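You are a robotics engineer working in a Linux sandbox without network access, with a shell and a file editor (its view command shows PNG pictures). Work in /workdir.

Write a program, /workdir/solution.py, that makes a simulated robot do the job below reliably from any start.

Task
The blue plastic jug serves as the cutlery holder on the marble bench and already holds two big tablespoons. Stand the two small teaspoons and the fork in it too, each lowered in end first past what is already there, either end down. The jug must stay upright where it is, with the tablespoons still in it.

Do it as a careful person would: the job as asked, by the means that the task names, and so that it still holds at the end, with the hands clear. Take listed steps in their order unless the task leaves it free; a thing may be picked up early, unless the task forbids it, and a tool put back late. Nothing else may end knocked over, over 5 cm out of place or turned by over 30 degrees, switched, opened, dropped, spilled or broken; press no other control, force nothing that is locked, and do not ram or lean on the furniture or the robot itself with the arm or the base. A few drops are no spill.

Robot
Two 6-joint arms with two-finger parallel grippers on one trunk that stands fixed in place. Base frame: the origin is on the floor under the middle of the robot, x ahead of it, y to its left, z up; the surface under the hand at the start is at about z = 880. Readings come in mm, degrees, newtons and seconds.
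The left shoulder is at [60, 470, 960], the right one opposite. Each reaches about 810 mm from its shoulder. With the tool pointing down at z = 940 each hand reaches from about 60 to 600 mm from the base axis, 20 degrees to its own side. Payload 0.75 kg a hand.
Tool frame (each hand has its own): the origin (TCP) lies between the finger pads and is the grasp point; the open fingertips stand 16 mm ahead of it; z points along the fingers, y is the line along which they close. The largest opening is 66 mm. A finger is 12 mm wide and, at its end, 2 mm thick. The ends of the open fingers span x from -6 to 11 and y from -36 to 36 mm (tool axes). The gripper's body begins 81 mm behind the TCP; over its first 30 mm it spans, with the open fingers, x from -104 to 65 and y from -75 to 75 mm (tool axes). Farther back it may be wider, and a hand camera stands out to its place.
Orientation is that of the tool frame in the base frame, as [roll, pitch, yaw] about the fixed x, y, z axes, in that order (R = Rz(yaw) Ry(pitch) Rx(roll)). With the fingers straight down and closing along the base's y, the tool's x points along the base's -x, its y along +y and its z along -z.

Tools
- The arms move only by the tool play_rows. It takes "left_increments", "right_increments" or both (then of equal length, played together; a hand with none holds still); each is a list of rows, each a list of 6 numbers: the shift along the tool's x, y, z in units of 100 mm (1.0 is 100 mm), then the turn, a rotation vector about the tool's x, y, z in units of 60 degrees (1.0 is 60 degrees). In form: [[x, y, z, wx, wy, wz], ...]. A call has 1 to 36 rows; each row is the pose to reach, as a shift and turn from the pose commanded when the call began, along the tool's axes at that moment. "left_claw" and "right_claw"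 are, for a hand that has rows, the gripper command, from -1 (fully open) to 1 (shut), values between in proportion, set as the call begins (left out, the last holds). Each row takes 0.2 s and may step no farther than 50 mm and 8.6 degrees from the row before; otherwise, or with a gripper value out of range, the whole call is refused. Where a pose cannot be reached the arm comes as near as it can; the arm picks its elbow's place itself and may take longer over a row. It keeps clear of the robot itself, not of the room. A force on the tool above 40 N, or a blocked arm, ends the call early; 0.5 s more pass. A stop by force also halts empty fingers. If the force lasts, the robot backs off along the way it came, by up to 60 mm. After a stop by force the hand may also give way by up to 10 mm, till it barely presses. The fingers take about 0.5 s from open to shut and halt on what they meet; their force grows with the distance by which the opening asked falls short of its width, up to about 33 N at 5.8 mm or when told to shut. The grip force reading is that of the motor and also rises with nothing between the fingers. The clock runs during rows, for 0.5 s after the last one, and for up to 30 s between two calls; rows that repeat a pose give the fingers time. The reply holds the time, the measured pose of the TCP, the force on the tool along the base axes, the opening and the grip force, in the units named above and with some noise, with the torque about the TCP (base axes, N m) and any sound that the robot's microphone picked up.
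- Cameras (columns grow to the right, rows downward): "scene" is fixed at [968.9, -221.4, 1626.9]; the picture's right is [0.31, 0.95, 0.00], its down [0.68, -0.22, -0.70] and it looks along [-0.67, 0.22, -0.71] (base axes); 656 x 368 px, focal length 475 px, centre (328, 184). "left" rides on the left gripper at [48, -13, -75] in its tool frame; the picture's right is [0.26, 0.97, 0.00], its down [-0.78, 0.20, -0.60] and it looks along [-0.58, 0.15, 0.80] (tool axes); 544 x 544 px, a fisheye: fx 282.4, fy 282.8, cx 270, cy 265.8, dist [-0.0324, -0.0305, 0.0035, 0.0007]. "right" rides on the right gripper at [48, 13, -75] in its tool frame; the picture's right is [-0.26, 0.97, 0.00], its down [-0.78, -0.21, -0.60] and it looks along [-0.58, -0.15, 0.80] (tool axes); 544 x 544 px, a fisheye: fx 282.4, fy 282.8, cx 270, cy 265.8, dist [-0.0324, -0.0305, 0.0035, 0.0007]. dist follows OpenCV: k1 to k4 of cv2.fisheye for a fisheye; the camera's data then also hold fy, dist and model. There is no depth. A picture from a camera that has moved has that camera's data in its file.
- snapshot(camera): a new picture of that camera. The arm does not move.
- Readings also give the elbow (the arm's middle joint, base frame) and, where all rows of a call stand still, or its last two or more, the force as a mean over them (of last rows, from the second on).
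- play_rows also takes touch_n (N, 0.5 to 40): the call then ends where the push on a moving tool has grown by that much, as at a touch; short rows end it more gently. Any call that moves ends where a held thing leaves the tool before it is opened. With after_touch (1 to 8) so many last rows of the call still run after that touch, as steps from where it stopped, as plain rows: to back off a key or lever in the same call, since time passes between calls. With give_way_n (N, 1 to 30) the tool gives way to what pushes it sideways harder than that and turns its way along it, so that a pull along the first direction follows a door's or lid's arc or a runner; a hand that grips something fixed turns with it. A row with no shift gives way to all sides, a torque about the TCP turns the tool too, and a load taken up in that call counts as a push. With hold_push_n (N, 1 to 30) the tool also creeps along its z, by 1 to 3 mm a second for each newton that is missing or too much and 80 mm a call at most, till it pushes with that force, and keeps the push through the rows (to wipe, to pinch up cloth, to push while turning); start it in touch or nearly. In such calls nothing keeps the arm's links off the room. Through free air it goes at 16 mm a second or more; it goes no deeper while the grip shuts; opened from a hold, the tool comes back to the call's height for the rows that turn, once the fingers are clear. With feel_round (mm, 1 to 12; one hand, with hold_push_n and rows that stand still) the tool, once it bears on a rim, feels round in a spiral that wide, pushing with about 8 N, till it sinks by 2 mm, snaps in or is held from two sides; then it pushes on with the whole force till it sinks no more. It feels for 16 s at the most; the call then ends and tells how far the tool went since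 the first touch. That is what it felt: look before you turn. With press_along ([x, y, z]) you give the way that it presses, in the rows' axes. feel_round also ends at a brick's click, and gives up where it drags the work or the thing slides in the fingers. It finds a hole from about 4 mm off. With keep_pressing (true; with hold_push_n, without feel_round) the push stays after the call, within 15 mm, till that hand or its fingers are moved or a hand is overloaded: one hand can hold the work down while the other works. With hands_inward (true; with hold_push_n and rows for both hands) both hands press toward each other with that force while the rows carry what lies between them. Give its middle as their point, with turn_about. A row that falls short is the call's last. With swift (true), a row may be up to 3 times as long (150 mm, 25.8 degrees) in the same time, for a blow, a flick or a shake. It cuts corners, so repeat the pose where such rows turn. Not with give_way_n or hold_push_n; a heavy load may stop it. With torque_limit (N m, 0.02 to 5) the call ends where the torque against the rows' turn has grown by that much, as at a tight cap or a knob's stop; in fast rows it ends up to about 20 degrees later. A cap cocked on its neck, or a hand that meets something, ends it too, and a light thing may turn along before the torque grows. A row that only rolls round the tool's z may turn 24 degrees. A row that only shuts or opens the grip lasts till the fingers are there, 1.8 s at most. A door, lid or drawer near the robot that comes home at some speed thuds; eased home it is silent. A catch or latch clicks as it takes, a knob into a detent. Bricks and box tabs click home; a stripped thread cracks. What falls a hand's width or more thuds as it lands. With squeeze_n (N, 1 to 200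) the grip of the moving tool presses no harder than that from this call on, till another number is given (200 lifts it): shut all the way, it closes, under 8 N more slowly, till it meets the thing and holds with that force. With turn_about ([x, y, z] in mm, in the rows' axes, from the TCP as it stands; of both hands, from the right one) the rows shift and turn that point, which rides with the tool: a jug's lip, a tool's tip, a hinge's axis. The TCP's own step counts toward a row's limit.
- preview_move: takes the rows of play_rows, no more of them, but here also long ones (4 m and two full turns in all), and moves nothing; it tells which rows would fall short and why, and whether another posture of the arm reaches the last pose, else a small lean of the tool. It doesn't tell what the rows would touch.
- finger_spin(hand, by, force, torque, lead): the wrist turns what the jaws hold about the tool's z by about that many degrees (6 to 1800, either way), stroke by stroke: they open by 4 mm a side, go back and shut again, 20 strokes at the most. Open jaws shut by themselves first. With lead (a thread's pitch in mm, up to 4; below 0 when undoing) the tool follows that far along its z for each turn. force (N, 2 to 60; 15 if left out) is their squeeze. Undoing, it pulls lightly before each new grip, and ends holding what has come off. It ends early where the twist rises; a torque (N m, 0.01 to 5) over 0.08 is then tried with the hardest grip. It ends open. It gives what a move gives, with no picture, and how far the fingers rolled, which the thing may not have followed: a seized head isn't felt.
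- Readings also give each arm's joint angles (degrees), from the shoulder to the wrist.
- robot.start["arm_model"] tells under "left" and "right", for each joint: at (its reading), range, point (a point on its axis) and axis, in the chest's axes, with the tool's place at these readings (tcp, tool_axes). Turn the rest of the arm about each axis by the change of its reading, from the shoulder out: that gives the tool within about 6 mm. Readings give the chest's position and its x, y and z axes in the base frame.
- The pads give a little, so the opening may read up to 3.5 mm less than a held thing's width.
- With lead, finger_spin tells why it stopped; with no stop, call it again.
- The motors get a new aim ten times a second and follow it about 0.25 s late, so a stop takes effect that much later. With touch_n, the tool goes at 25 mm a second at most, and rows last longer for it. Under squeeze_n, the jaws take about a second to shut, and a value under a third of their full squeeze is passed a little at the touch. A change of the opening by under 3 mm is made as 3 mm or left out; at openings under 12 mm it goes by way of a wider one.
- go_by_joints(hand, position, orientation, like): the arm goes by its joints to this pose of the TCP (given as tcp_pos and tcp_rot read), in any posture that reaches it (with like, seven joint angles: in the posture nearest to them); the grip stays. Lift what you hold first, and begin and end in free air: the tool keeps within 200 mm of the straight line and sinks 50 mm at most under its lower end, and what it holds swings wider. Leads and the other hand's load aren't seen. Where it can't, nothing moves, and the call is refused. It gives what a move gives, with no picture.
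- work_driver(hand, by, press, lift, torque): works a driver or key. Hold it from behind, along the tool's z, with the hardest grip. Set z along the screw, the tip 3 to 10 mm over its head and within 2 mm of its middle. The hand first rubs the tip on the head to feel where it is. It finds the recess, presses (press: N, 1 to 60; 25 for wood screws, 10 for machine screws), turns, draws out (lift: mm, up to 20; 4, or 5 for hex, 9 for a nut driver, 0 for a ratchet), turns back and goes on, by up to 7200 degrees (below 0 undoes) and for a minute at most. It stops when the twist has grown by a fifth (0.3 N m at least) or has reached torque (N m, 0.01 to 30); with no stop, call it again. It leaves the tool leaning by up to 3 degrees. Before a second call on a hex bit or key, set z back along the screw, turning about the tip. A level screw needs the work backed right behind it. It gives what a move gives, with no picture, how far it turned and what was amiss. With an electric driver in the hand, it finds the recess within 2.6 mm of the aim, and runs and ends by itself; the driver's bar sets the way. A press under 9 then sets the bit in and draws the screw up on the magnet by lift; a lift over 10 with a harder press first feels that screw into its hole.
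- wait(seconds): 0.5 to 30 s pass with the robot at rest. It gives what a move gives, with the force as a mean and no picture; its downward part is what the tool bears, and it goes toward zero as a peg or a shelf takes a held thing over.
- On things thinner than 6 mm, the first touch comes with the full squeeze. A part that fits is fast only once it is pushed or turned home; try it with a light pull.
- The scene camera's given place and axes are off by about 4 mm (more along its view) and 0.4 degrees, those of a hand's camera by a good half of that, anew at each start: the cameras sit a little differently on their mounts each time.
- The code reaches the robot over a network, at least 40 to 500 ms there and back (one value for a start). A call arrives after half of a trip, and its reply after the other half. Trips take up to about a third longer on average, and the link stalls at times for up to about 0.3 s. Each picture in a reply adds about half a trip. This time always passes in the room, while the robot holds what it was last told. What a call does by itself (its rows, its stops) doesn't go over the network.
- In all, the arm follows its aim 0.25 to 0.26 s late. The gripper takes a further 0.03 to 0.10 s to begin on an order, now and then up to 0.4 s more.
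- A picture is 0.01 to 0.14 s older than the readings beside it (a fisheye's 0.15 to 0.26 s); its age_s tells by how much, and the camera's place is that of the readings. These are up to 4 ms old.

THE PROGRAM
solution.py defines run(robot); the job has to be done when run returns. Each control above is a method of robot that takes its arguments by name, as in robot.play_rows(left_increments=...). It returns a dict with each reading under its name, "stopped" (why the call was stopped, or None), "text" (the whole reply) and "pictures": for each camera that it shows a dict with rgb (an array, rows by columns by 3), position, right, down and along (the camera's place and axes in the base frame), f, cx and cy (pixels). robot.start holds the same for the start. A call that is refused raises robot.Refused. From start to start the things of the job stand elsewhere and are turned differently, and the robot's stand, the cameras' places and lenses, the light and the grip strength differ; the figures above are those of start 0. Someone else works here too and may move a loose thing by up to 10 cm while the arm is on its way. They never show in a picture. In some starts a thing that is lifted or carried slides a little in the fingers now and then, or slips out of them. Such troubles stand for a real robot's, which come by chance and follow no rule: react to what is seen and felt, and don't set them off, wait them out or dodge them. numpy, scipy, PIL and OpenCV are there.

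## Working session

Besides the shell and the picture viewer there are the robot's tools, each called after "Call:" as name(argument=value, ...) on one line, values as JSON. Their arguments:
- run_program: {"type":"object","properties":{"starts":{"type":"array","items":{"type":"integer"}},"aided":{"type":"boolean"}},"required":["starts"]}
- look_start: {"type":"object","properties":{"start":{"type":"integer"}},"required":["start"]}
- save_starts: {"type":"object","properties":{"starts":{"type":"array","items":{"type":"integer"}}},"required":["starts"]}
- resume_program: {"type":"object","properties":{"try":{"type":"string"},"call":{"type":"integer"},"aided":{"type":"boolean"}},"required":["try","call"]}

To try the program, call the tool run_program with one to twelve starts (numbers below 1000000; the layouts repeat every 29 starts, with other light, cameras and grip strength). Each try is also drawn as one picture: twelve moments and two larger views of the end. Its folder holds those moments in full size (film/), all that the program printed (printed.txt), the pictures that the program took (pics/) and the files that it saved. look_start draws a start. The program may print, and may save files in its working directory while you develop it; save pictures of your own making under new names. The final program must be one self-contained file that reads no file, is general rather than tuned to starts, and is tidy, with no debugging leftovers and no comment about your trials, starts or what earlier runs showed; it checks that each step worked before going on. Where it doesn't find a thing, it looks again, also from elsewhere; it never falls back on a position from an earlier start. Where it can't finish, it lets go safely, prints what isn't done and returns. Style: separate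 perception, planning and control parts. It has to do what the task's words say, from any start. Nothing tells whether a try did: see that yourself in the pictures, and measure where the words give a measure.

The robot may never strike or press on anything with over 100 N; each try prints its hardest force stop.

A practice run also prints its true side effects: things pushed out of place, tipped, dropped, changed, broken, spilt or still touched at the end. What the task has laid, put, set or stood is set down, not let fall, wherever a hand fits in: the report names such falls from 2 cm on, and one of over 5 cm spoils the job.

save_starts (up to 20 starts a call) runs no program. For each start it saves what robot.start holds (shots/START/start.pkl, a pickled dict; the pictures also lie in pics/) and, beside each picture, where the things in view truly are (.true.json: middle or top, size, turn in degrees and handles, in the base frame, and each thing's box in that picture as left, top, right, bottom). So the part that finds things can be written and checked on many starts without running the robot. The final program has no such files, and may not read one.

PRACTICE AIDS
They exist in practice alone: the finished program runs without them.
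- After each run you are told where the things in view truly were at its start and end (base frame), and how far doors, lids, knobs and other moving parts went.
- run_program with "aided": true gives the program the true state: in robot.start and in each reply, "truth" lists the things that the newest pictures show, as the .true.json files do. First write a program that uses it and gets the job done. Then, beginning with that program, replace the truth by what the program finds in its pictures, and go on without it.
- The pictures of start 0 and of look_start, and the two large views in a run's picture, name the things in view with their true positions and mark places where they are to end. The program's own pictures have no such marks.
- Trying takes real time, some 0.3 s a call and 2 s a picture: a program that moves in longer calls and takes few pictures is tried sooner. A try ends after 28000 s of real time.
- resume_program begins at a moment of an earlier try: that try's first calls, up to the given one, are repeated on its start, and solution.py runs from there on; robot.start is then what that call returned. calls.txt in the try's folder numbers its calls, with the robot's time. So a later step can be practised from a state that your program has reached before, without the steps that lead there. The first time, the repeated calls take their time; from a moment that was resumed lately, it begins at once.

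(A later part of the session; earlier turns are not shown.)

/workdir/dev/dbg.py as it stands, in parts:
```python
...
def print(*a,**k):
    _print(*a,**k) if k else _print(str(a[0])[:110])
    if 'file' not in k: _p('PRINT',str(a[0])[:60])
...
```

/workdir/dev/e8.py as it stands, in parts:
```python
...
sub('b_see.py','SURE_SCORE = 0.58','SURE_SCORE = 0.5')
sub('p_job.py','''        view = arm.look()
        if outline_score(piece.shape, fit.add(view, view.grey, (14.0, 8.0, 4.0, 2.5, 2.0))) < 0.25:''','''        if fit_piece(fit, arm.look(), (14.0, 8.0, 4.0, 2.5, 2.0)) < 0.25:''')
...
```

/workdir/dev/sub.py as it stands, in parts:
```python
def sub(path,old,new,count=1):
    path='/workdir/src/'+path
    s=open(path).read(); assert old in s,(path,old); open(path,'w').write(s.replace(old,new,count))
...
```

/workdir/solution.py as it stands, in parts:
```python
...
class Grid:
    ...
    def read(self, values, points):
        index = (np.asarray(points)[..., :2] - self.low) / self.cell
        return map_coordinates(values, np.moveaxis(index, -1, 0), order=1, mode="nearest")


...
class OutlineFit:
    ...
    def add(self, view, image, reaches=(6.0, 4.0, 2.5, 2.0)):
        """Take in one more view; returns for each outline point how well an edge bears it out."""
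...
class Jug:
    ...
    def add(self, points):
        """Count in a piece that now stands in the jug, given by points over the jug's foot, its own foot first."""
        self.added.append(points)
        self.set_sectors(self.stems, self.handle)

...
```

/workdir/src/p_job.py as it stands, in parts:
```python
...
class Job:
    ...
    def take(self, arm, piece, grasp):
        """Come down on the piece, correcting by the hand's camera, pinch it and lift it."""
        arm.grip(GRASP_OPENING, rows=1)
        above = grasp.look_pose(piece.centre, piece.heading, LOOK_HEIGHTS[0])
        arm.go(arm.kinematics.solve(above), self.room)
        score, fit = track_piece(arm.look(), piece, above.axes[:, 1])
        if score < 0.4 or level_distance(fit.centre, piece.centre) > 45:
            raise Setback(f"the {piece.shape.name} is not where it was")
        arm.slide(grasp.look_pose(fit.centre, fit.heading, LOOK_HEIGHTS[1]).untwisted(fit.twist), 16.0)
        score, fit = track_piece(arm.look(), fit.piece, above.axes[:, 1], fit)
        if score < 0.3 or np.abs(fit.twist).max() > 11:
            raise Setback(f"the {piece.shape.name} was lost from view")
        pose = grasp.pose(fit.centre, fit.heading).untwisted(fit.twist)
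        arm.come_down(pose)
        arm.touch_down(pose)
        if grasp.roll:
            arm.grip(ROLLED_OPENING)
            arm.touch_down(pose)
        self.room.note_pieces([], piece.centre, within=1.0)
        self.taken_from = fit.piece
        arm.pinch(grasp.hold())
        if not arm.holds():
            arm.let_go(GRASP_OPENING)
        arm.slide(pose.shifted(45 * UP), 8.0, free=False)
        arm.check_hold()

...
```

View /workdir/dev/m.png

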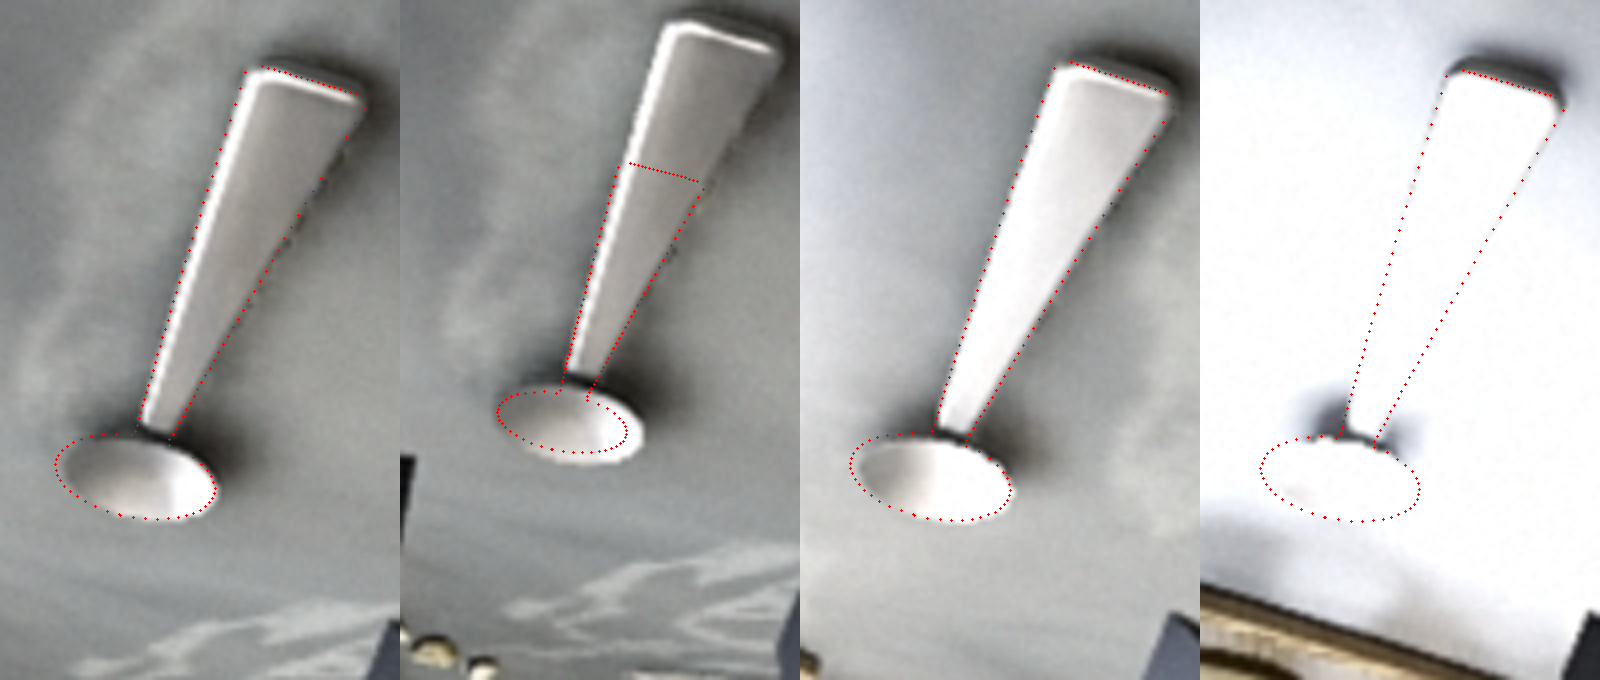

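```bash
cd /workdir; python3 - <<'E'
import sys; sys.path.insert(0,'/workdir/dev')
from sub import sub
sub('p_job.py','if score < 0.3 or np.abs','if score < 0.24 or np.abs')
E
dev/build.sh; awk 'length>120' solution.py; md5sum solution.py; cp solution.py /tmp/solution_061.py; rm -rf /tmp/src_061; cp -r src /tmp/src_061
```

```text
1863 solution.py
5472beb1881f2c42ede8ab1e251e63c8  solution.py
```

Call:
run_program(starts=[211,212,213,214,215,216,217,218,219,220])

```text
start 211: the program ran to its end; ended at 421 s after 264 calls; force stops 0; side effects: none; picture: runs/062_start211/film.png
truly, at the start (base frame, mm): teaspoon middle [413.0, 310.0, 883.0], turned 96.0 degrees; teaspoon middle [390.0, 218.0, 883.0], turned 145.0 degrees; fork middle [471.0, -228.0, 884.0], turned 59.0 degrees; tablespoon middle [404.0, 51.0, 964.0], turned -7.0 degrees; measuring jug middle [415.0, 44.0, 945.0], turned 71.0 degrees; tablespoon middle [417.0, 61.0, 971.0], turned 62.0 degrees; tea glass middle [640.0, -34.0, 924.0], turned 90.0 degrees; coffee cup middle [640.0, 146.0, 906.0], turned 90.0 degrees; arak glass middle [640.0, 46.0, 921.0], turned 90.0 degrees; clay dish middle [660.0, -172.0, 899.0], turned 90.0 degrees
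truly, at the end (base frame, mm): teaspoon middle [442.0, 6.0, 945.0], turned 82.0 degrees; jug top [407.0, 17.0, 884.0], turned 70.0 degrees; teaspoon middle [391.0, 16.0, 935.0], turned 24.0 degrees; fork middle [373.0, -13.0, 978.0], turned 126.0 degrees; pomegranate half middle [623.0, -515.0, 916.0], turned 90.0 degrees; lemon half middle [623.0, -420.0, 911.0], turned 90.0 degrees; orange half middle [623.0, -325.0, 915.0], turned 90.0 degrees; dough cloth middle [419.0, 792.0, 883.0], its own corners [[328.0, 871.0, 881.0], [328.0, 864.0, 883.0], [333.0, 864.0, 884.0], [339.0, 868.0, 886.0]], 27% lying open
truly, parts that move: left bowl cupboard door turns from 0 (shut) to 100 (open) degrees: 0 at the start, 0 to 0 on the way, 0 at the end
A teaspoon stands in the jug.
A teaspoon stands in the jug.
A fork stands in the jug.
All three are in the jug.

start 212: the program ran to its end; ended at 421 s after 232 calls; force stops 0; side effects: none; picture: runs/062_start212/film.png
truly, at the start (base frame, mm): teaspoon middle [397.0, 311.0, 883.0], turned -46.0 degrees; teaspoon middle [481.0, 402.0, 883.0], turned 83.0 degrees; fork middle [522.0, -82.0, 884.0], turned -135.0 degrees; tablespoon middle [427.0, 149.0, 971.0], turned 173.0 degrees; tablespoon middle [441.0, 141.0, 964.0], turned 104.0 degrees; measuring jug middle [443.0, 153.0, 945.0], turned -177.0 degrees; coffee cup middle [690.0, 259.0, 906.0], turned 90.0 degrees; dough ball middle [720.0, 375.0, 909.0], turned 90.0 degrees; arak glass middle [690.0, 159.0, 921.0], turned 90.0 degrees; tea glass middle [690.0, 79.0, 924.0], turned 90.0 degrees; dough ball middle [720.0, 450.0, 909.0], turned 90.0 degrees
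truly, at the end (base frame, mm): teaspoon middle [480.0, 124.0, 945.0], turned 18.0 degrees; jug top [468.0, 154.0, 884.0], turned -177.0 degrees; teaspoon middle [503.0, 154.0, 945.0], turned 72.0 degrees; fork middle [498.0, 183.0, 977.0], turned 124.0 degrees; tablespoon middle [427.0, 150.0, 971.0], turned 174.0 degrees; measuring jug middle [443.0, 153.0, 945.0], turned -177.0 degrees; tablespoon middle [442.0, 140.0, 965.0], turned 36.0 degrees
truly, parts that move: left bowl cupboard door turns from 0 (shut) to 100 (open) degrees: 0 at the start, 0 to 0 on the way, 0 at the end
A teaspoon stands in the jug.
A teaspoon stands in the jug.
A fork stands in the jug.
All three are in the jug.

start 213: the program ran to its end; ended at 575 s after 312 calls; force stops 0; side effects: none; picture: runs/062_start213/film.png
truly, at the start (base frame, mm): teaspoon middle [396.0, 202.0, 883.0], turned -74.0 degrees; teaspoon middle [535.0, 212.0, 883.0], turned -15.0 degrees; fork middle [396.0, -235.0, 884.0], turned -36.0 degrees; tablespoon middle [430.0, 33.0, 971.0], turned 177.0 degrees; tablespoon middle [444.0, 25.0, 964.0], turned 108.0 degrees; measuring jug middle [446.0, 38.0, 945.0], turned -174.0 degrees; coffee cup middle [640.0, 152.0, 906.0], turned 90.0 degrees; dough ball middle [670.0, 325.0, 909.0], turned 90.0 degrees; dough ball middle [670.0, 400.0, 909.0], turned 90.0 degrees; arak glass middle [640.0, 52.0, 921.0], turned 90.0 degrees; dough board middle [670.0, 400.0, 886.0], turned -90.0 degrees; tea glass middle [640.0, -28.0, 924.0], turned 90.0 degrees; dough ball middle [670.0, 475.0, 909.0], turned 90.0 degrees; coffee bean beaker middle [770.0, 199.0, 923.0], turned -90.0 degrees; clay dish middle [660.0, -166.0, 899.0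], turned 90.0 degrees
truly, at the end (base frame, mm): teaspoon middle [489.0, 9.0, 945.0], turned 33.0 degrees; jug top [470.0, 40.0, 884.0], turned -174.0 degrees; teaspoon middle [506.0, 44.0, 945.0], turned 70.0 degrees; fork middle [469.0, 88.0, 979.0], turned 8.0 degrees; pomegranate half middle [623.0, -515.0, 916.0], turned 90.0 degrees; lemon half middle [623.0, -420.0, 911.0], turned 90.0 degrees; orange half middle [623.0, -325.0, 915.0], turned 90.0 degrees; dough cloth middle [418.0, 792.0, 883.0], its own corners [[328.0, 871.0, 881.0], [328.0, 864.0, 883.0], [333.0, 865.0, 884.0], [339.0, 868.0, 886.0]], 27% lying open
truly, parts that move: dough press ram slides from 0 (shut) to 86 (open) mm: -0 at the start, -0 to -0 on the way, -0 at the end
A teaspoon stands in the jug.
A teaspoon stands in the jug.
A fork stands in the jug.
All three are in the jug.

start 214: the program ran to its end; ended at 591 s after 322 calls; force stops 0; side effects: none; picture: runs/062_start214/film.png
truly, at the start (base frame, mm): teaspoon middle [312.0, 170.0, 883.0], turned -1.0 degrees; teaspoon middle [526.0, 313.0, 883.0], turned 49.0 degrees; fork middle [524.0, -221.0, 884.0], turned -1.0 degrees; tablespoon middle [440.0, 43.0, 971.0], turned -128.0 degrees; measuring jug middle [445.0, 59.0, 945.0], turned -118.0 degrees; tablespoon middle [455.0, 50.0, 964.0], turned 163.0 degrees; tea glass middle [610.0, 0.0, 924.0], turned 90.0 degrees; coffee cup middle [610.0, 180.0, 906.0], turned 90.0 degrees; arak glass middle [610.0, 80.0, 921.0], turned 90.0 degrees; clay dish middle [630.0, -138.0, 899.0], turned 90.0 degrees; dough ball middle [670.0, 325.0, 909.0], turned 90.0 degrees
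truly, at the end (base frame, mm): teaspoon middle [493.0, 71.0, 945.0], turned 78.0 degrees; jug top [457.0, 83.0, 884.0], turned -116.0 degrees; teaspoon middle [475.0, 114.0, 945.0], turned 124.0 degrees; fork middle [431.0, 123.0, 979.0], turned 26.0 degrees; pomegranate half middle [623.0, -515.0, 916.0], turned 90.0 degrees; lemon half middle [623.0, -420.0, 911.0], turned 90.0 degrees; dough cloth middle [418.0, 792.0, 883.0], its own corners [[328.0, 871.0, 881.0], [328.0, 864.0, 883.0], [333.0, 865.0, 884.0], [339.0, 868.0, 886.0]], 27% lying open
A teaspoon stands in the jug.
A teaspoon stands in the jug.
A fork stands in the jug.
All three are in the jug.

start 215: the program ran to its end; ended at 323 s after 181 calls; force stops 0; side effects: none; picture: runs/062_start215/film.png
truly, at the start (base frame, mm): teaspoon middle [361.0, 259.0, 883.0], turned 173.0 degrees; jug top [414.0, 99.0, 884.0], turned -58.0 degrees; teaspoon middle [464.0, 293.0, 883.0], turned -150.0 degrees; fork middle [415.0, -232.0, 884.0], turned 15.0 degrees; tablespoon middle [438.0, 66.0, 971.0], turned -67.0 degrees; measuring jug middle [427.0, 78.0, 945.0], turned -58.0 degrees; tablespoon middle [439.0, 82.0, 964.0], turned -136.0 degrees; coffee cup middle [620.0, 180.0, 906.0], turned 90.0 degrees; dough ball middle [720.0, 325.0, 909.0], turned 90.0 degrees; dough ball middle [720.0, 400.0, 909.0], turned 90.0 degrees; dough board middle [720.0, 400.0, 886.0], turned -90.0 degrees; arak glass middle [620.0, 80.0, 921.0], turned 90.0 degrees; dough ball middle [720.0, 475.0, 909.0], turned 90.0 degrees; tea glass middle [620.0, 0.0, 924.0], turned 90.0 degrees; clay dish middle [640.0, -138.0, 899.0], turned 90.0 degrees; coffee bean beaker middle [820.0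, 199.0, 923.0], turned -90.0 degrees
truly, at the end (base frame, mm): teaspoon middle [443.0, 123.0, 945.0], turned 132.0 degrees; jug top [414.0, 99.0, 884.0], turned -58.0 degrees; teaspoon middle [386.0, 75.0, 945.0], turned -47.0 degrees; fork middle [370.0, 98.0, 977.0], turned 106.0 degrees
truly, parts that move: left bowl cupboard door turns from 0 (shut) to 100 (open) degrees: 0 at the start, 0 to 0 on the way, 0 at the end
A teaspoon stands in the jug.
A teaspoon stands in the jug.
A fork stands in the jug.
All three are in the jug.

start 216: the program ran to its end; ended at 345 s after 231 calls; force stops 0; side effects: none; picture: runs/062_start216/film.png
truly, at the start (base frame, mm): teaspoon middle [319.0, 316.0, 883.0], turned -16.0 degrees; teaspoon middle [374.0, 206.0, 883.0], turned -100.0 degrees; fork middle [384.0, -260.0, 884.0], turned -67.0 degrees; tablespoon middle [432.0, 57.0, 971.0], turned -114.0 degrees; measuring jug middle [433.0, 73.0, 945.0], turned -105.0 degrees; tablespoon middle [444.0, 68.0, 964.0], turned 177.0 degrees; tea glass middle [640.0, 3.0, 924.0], turned 90.0 degrees; coffee cup middle [640.0, 183.0, 906.0], turned 90.0 degrees; arak glass middle [640.0, 83.0, 921.0], turned 90.0 degrees; dough ball middle [670.0, 275.0, 909.0], turned 90.0 degrees; dough ball middle [670.0, 350.0, 909.0], turned 90.0 degrees; clay dish middle [660.0, -135.0, 899.0], turned 90.0 degrees; dough board middle [670.0, 350.0, 886.0], turned -90.0 degrees; dough ball middle [670.0, 425.0, 909.0], turned 90.0 degrees
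truly, at the end (base frame, mm): teaspoon middle [441.0, 133.0, 945.0], turned 149.0 degrees; jug top [439.0, 98.0, 884.0], turned -104.0 degrees; teaspoon middle [473.0, 104.0, 945.0], turned 93.0 degrees; fork middle [393.0, 97.0, 979.0], turned 114.0 degrees; dough cloth middle [418.0, 742.0, 883.0], its own corners [[328.0, 821.0, 881.0], [328.0, 814.0, 883.0], [333.0, 815.0, 884.0], [339.0, 818.0, 886.0]], 27% lying open; lemon half middle [623.0, -470.0, 911.0], turned 90.0 degrees; garlic clove middle [601.0, 597.0, 886.0], turned 154.0 degrees; pomegranate half middle [623.0, -565.0, 916.0], turned 90.0 degrees; orange half middle [623.0, -375.0, 915.0], turned 90.0 degrees
truly, parts that move: left bowl cupboard door turns from 0 (shut) to 100 (open) degrees: 0 at the start, 0 to 0 on the way, 0 at the end
A teaspoon stands in the jug.
A teaspoon stands in the jug.
A fork stands in the jug.
All three are in the jug.

start 217: the program ran to its end; ended at 460 s after 289 calls; force stops 0; side effects: none; picture: runs/062_start217/film.png
truly, at the start (base frame, mm): teaspoon middle [416.0, 223.0, 883.0], turned -28.0 degrees; teaspoon middle [514.0, 193.0, 883.0], turned 161.0 degrees; fork middle [451.0, -264.0, 884.0], turned 162.0 degrees; tablespoon middle [408.0, -36.0, 971.0], turned 172.0 degrees; tablespoon middle [422.0, -44.0, 964.0], turned 102.0 degrees; measuring jug middle [424.0, -32.0, 945.0], turned -179.0 degrees; tea glass middle [632.0, -50.0, 924.0], turned 90.0 degrees; arak glass middle [632.0, 30.0, 921.0], turned 90.0 degrees; coffee cup middle [632.0, 130.0, 906.0], turned 90.0 degrees; clay dish middle [652.0, -188.0, 899.0], turned 90.0 degrees; dough ball middle [620.0, 275.0, 909.0], turned 90.0 degrees
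truly, at the end (base frame, mm): teaspoon middle [445.0, 6.0, 946.0], turned -177.0 degrees; jug top [449.0, -32.0, 884.0], turned -179.0 degrees; fork middle [465.0, -76.0, 979.0], turned -160.0 degrees; lemon half middle [573.0, -470.0, 911.0], turned 90.0 degrees; pomegranate half middle [573.0, -565.0, 916.0], turned 90.0 degrees; orange half middle [573.0, -375.0, 915.0], turned 90.0 degrees; dough cloth middle [368.0, 742.0, 883.0], its own corners [[278.0, 821.0, 881.0], [278.0, 814.0, 883.0], [283.0, 815.0, 884.0], [289.0, 818.0, 886.0]], 27% lying open; garlic clove middle [551.0, 597.0, 886.0], turned 154.0 degrees; garlic clove middle [552.0, 648.0, 886.0], turned 122.0 degrees; fruit board middle [620.0, -470.0, 888.0], turned -90.0 degrees; dough ball middle [620.0, 350.0, 909.0], turned 90.0 degrees; garlic clove middle [549.0, 692.0, 886.0], turned 89.0 degrees; wooden pestle middle [623.0, 606.0, 899.0], turned -166.0 degrees
truly, parts that move: dough press ram slides from 0 (shut) to 86 (open) mm: -0 at the start, -0 to -0 on the way, -0 at the end
A teaspoon stands in the jug.
A teaspoon stands in the jug.
A fork stands in the jug.
All three are in the jug.

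start 218: the program ran to its end; ended at 422 s after 273 calls; force stops 0; side effects: none; picture: runs/062_start218/film.png
truly, at the start (base frame, mm): teaspoon middle [407.0, 312.0, 883.0], turned 174.0 degrees; teaspoon middle [520.0, 288.0, 883.0], turned -24.0 degrees; fork middle [392.0, -231.0, 884.0], turned -47.0 degrees; measuring jug middle [427.0, 0.0, 945.0], turned -44.0 degrees; tablespoon middle [441.0, -9.0, 971.0], turned -54.0 degrees; tablespoon middle [437.0, 6.0, 964.0], turned -123.0 degrees; coffee cup middle [604.0, 180.0, 906.0], turned 90.0 degrees; arak glass middle [604.0, 80.0, 921.0], turned 90.0 degrees; tea glass middle [604.0, 0.0, 924.0], turned 90.0 degrees; clay dish middle [624.0, -138.0, 899.0], turned 90.0 degrees; dough ball middle [670.0, 325.0, 909.0], turned 90.0 degrees
truly, at the end (base frame, mm): teaspoon middle [396.0, -17.0, 945.0], turned -17.0 degrees; jug top [409.0, 17.0, 884.0], turned -44.0 degrees; teaspoon middle [424.0, 51.0, 945.0], turned 161.0 degrees; fork middle [362.0, 25.0, 979.0], turned 86.0 degrees; pomegranate half middle [623.0, -515.0, 916.0], turned 90.0 degrees; lemon half middle [623.0, -420.0, 911.0], turned 90.0 degrees; orange half middle [623.0, -325.0, 915.0], turned 90.0 degrees; dough cloth middle [419.0, 792.0, 883.0], its own corners [[328.0, 871.0, 881.0], [328.0, 864.0, 883.0], [333.0, 864.0, 884.0], [339.0, 868.0, 886.0]], 27% lying open
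A teaspoon stands in the jug.
A teaspoon stands in the jug.
A fork stands in the jug.
All three are in the jug.

start 219: the program ran to its end; ended at 406 s after 260 calls; force stops 0; side effects: none; picture: runs/062_start219/film.png
truly, at the start (base frame, mm): teaspoon middle [297.0, 271.0, 883.0], turned -160.0 degrees; teaspoon middle [490.0, 229.0, 883.0], turned 93.0 degrees; fork middle [311.0, -287.0, 884.0], turned 172.0 degrees; measuring jug middle [349.0, -1.0, 945.0], turned 3.0 degrees; tablespoon middle [351.0, 12.0, 964.0], turned -75.0 degrees; tablespoon middle [365.0, 4.0, 971.0], turned -6.0 degrees; tea glass middle [501.0, -50.0, 924.0], turned 90.0 degrees; arak glass middle [501.0, 30.0, 921.0], turned 90.0 degrees; coffee cup middle [501.0, 130.0, 906.0], turned 90.0 degrees; clay dish middle [521.0, -188.0, 899.0], turned 90.0 degrees; dough ball middle [620.0, 275.0, 909.0], turned 90.0 degrees; dough ball middle [620.0, 350.0, 909.0], turned 90.0 degrees; walnut middle [661.0, -118.0, 900.0], turned 90.0 degrees; walnut middle [661.0, -170.0, 900.0], turned 110.0 degrees; dough board middle [620.0, 350.0, 886.0], turned -90.0 degrees; walnut tray middle [661.0, -170.0, 888.0], turned -90.0 degrees
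truly, at the end (base frame, mm): teaspoon middle [297.0, -21.0, 945.0], turned -49.0 degrees; jug top [325.0, -1.0, 884.0], turned 2.0 degrees; teaspoon middle [332.0, -37.0, 945.0], turned 12.0 degrees; fork middle [309.0, 26.0, 971.0], turned -152.0 degrees; lemon half middle [573.0, -470.0, 911.0], turned 90.0 degrees; pomegranate half middle [573.0, -565.0, 916.0], turned 90.0 degrees; orange half middle [573.0, -375.0, 915.0], turned 90.0 degrees; dough cloth middle [369.0, 742.0, 883.0], its own corners [[278.0, 821.0, 881.0], [278.0, 814.0, 883.0], [283.0, 814.0, 884.0], [289.0, 818.0, 886.0]], 27% lying open; garlic clove middle [552.0, 648.0, 886.0], turned 122.0 degrees; dough ball middle [620.0, 425.0, 909.0], turned 90.0 degrees; fruit board middle [620.0, -470.0, 888.0], turned -90.0 degrees; dough ball middle [620.0, 350.0, 909.0], turned 90.0 degrees; garlic clove middle [549.0, 692.0, 886.0], turned 89.0 degrees
A teaspoon stands in the jug.
A teaspoon stands in the jug.
A fork stands in the jug.
All three are in the jug.

start 220: the program ran to its end; ended at 350 s after 193 calls; force stops 0; side effects: none; picture: runs/062_start220/film.png
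truly, at the start (base frame, mm): teaspoon middle [285.0, 339.0, 883.0], turned 103.0 degrees; teaspoon middle [461.0, 298.0, 883.0], turned -95.0 degrees; fork middle [312.0, -279.0, 884.0], turned 91.0 degrees; tablespoon middle [292.0, 35.0, 971.0], turned 177.0 degrees; tablespoon middle [306.0, 25.0, 964.0], turned 107.0 degrees; measuring jug middle [308.0, 38.0, 945.0], turned -174.0 degrees; tea glass middle [556.0, 0.0, 924.0], turned 90.0 degrees; arak glass middle [556.0, 80.0, 921.0], turned 90.0 degrees; coffee cup middle [556.0, 180.0, 906.0], turned 90.0 degrees; clay dish middle [576.0, -138.0, 899.0], turned 90.0 degrees; dough ball middle [620.0, 325.0, 909.0], turned 90.0 degrees; dough ball middle [620.0, 400.0, 909.0], turned 90.0 degrees; dough board middle [620.0, 400.0, 886.0], turned -90.0 degrees; dough ball middle [620.0, 475.0, 909.0], turned 90.0 degrees; coffee bean beaker middle [720.0, 199.0, 923.0], turned -90.0 degrees
truly, at the end (base frame, mm): teaspoon middle [345.0, 7.0, 945.0], turned 19.0 degrees; jug top [332.0, 40.0, 884.0], turned -174.0 degrees; teaspoon middle [366.0, 41.0, 945.0], turned 75.0 degrees; fork middle [334.0, 84.0, 979.0], turned -179.0 degrees; pomegranate half middle [573.0, -515.0, 916.0], turned 90.0 degrees; lemon half middle [573.0, -420.0, 911.0], turned 90.0 degrees; orange half middle [573.0, -325.0, 915.0], turned 90.0 degrees; dough ball middle [620.0, 475.0, 909.0], turned 90.0 degrees; garlic clove middle [551.0, 647.0, 886.0], turned 154.0 degrees; dough ball middle [620.0, 400.0, 909.0], turned 90.0 degrees; dough cloth middle [369.0, 792.0, 883.0], its own corners [[278.0, 871.0, 881.0], [278.0, 864.0, 883.0], [283.0, 864.0, 884.0], [289.0, 868.0, 886.0]], 27% lying open; fruit board middle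 [620.0, -420.0, 888.0], turned -90.0 degrees; dough board middle [620.0, 400.0, 886.0], turned -90.0 degrees; dough ball middle [620.0, 325.0, 909.0], turned 90.0 degrees
A teaspoon stands in the jug.
A teaspoon stands in the jug.
A fork stands in the jug.
All three are in the jug.
```

```bash
cd /workdir; python3 - <<'E'
import cv2,numpy as np,glob
ims=[]
for s in range(211,221):
    best=None
    for f in sorted(glob.glob(f'runs/062_start{s}/pics/*.png'),reverse=True):
        if 'scene' in f: continue
        im=cv2.imread(f); b=((im[...,0].astype(int)-im[...,2])>60).astype(np.uint8)
        b=cv2.morphologyEx(b,cv2.MORPH_CLOSE,np.ones((15,15),np.uint8))
        n,l,st,c=cv2.connectedComponentsWithStats(b)
        if n>1 and st[1:,4].max()>9000:
            k=1+st[1:,4].argmax(); x,y=c[k].astype(int); im=cv2.copyMakeBorder(im,150,150,150,150,0)
            im=cv2.resize(im[y+30:y+270,x+30:x+270],(380,380),interpolation=cv2.INTER_CUBIC)
            im=(255*(im/255.)**.75).astype(np.uint8)
            cv2.putText(im,f"{s} {f.split('/')[-1]}",(5,20),0,.6,(0,255,255),2); ims.append(im); break
cv2.imwrite('dev/m.png',np.vstack([np.hstack(ims[:5]),np.hstack(ims[5:])]))
E
```

```text
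(no output)
```

View /workdir/dev/m.png

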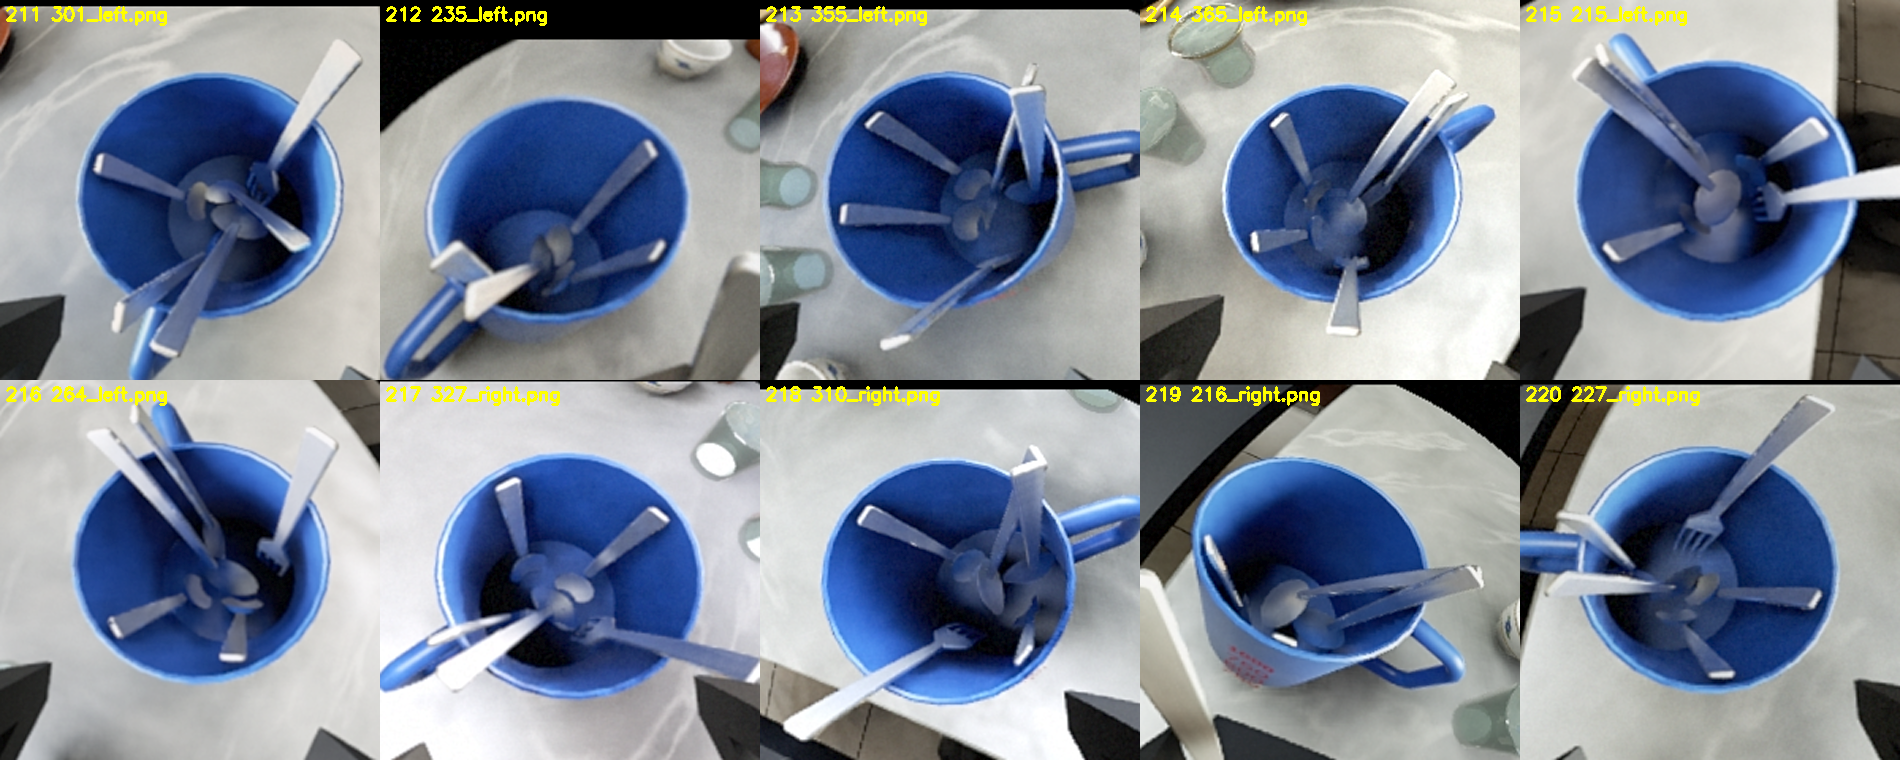

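View /workdir/runs/062_start217/film.png

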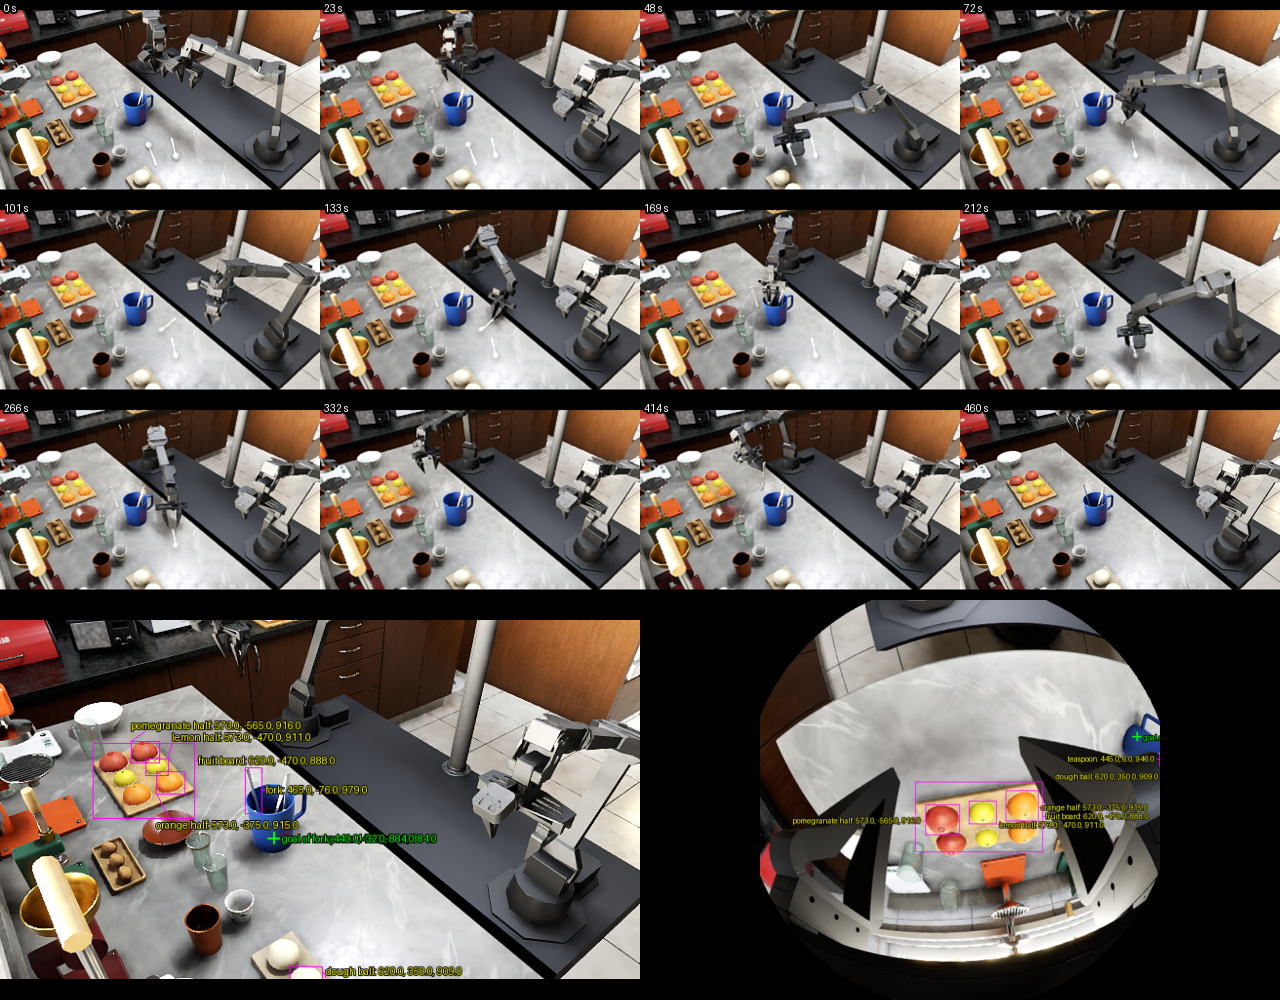

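```bash
cd /workdir; python3 - <<'E'
import cv2,numpy as np,glob
ims=[]
for s in (212,219):
    f=[f for f in sorted(glob.glob(f'runs/062_start{s}/pics/*.png')) if 'scene' not in f][-1]
    im=cv2.imread(f); cv2.putText(im,f"{s} {f.split('/')[-1]}",(5,20),0,.6,(0,255,255),2); ims.append((255*(im/255.)**.75).astype(np.uint8))
cv2.imwrite('dev/m.png',cv2.resize(np.hstack(ims),None,fx=1.4,fy=1.4,interpolation=cv2.INTER_CUBIC))
E
md5sum solution.py runs/062_start220/solution.py; grep -nE "open\(|pickle|truth|imwrite|imread|np\.load|\bstart [0-9]|trial[s ]|debug|TODO" solution.py; grep -n "^ *#" solution.py | grep -v -- "-----" ; python3 - <<'E'
import ast,re
src=open('/workdir/solution.py').read(); t=ast.parse(src)
names=set()
for n in ast.walk(t):
    if isinstance(n,(ast.FunctionDef,ast.ClassDef)): names.add(n.name)
for n in t.body:
    if isinstance(n,ast.Assign):
        for x in ast.walk(n.targets[0]):
            if isinstance(x,ast.Name): names.add(x.id)
print('unused:',[n for n in names if len(re.findall(r'\b'+n+r'\b',src))<2 and not n.startswith('__')])
E
```

```text
5472beb1881f2c42ede8ab1e251e63c8  solution.py
5472beb1881f2c42ede8ab1e251e63c8  runs/062_start220/solution.py
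1766:        for trial in [placing, *placing.dodges()]:
36:# A finger's cross sections: z, its two ends along x, and its two faces, counted outward from the pad.
42:# Geometry
173:# Perception
761:# Planning
784:# How a piece may stand when it is let go: its foot's distance from the jug's axis, how far the foot drifts
785:# inward on the last stretch down, its lean toward the wall, how far short of the floor it stops, and a cost.
786:# A teaspoon with its foot near the wall would slide along it; the drift takes the foot round the tablespoons'
787:# bowls to nearer the middle.  It stops short only where the hand does not fit in any deeper.
794:# How far the fingers may be turned from pointing at the nearest wall.  The fork is held above the rim, so the
795:# hand may also come to it from outside.
798:# Weight, wanted gap and needed gap for the fingertips, the rest of the hand and the piece.  The models of the
799:# things are a little too large, so where nothing else will do a gap may fall short by that allowance.
1346:# Control
1548:# The job
1567:    # Looking
1680:    # Handling
unused: []
```

View /workdir/dev/m.png

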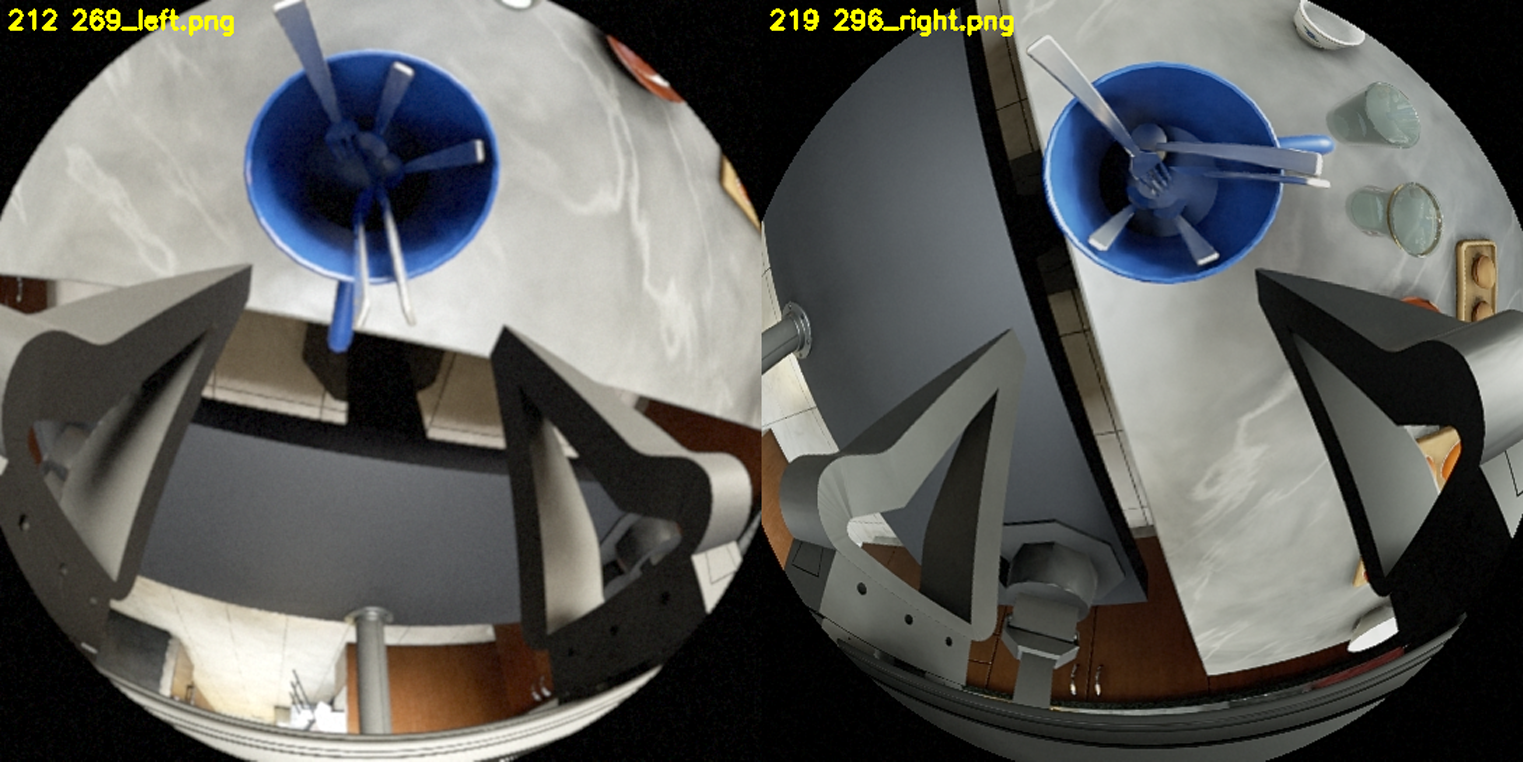

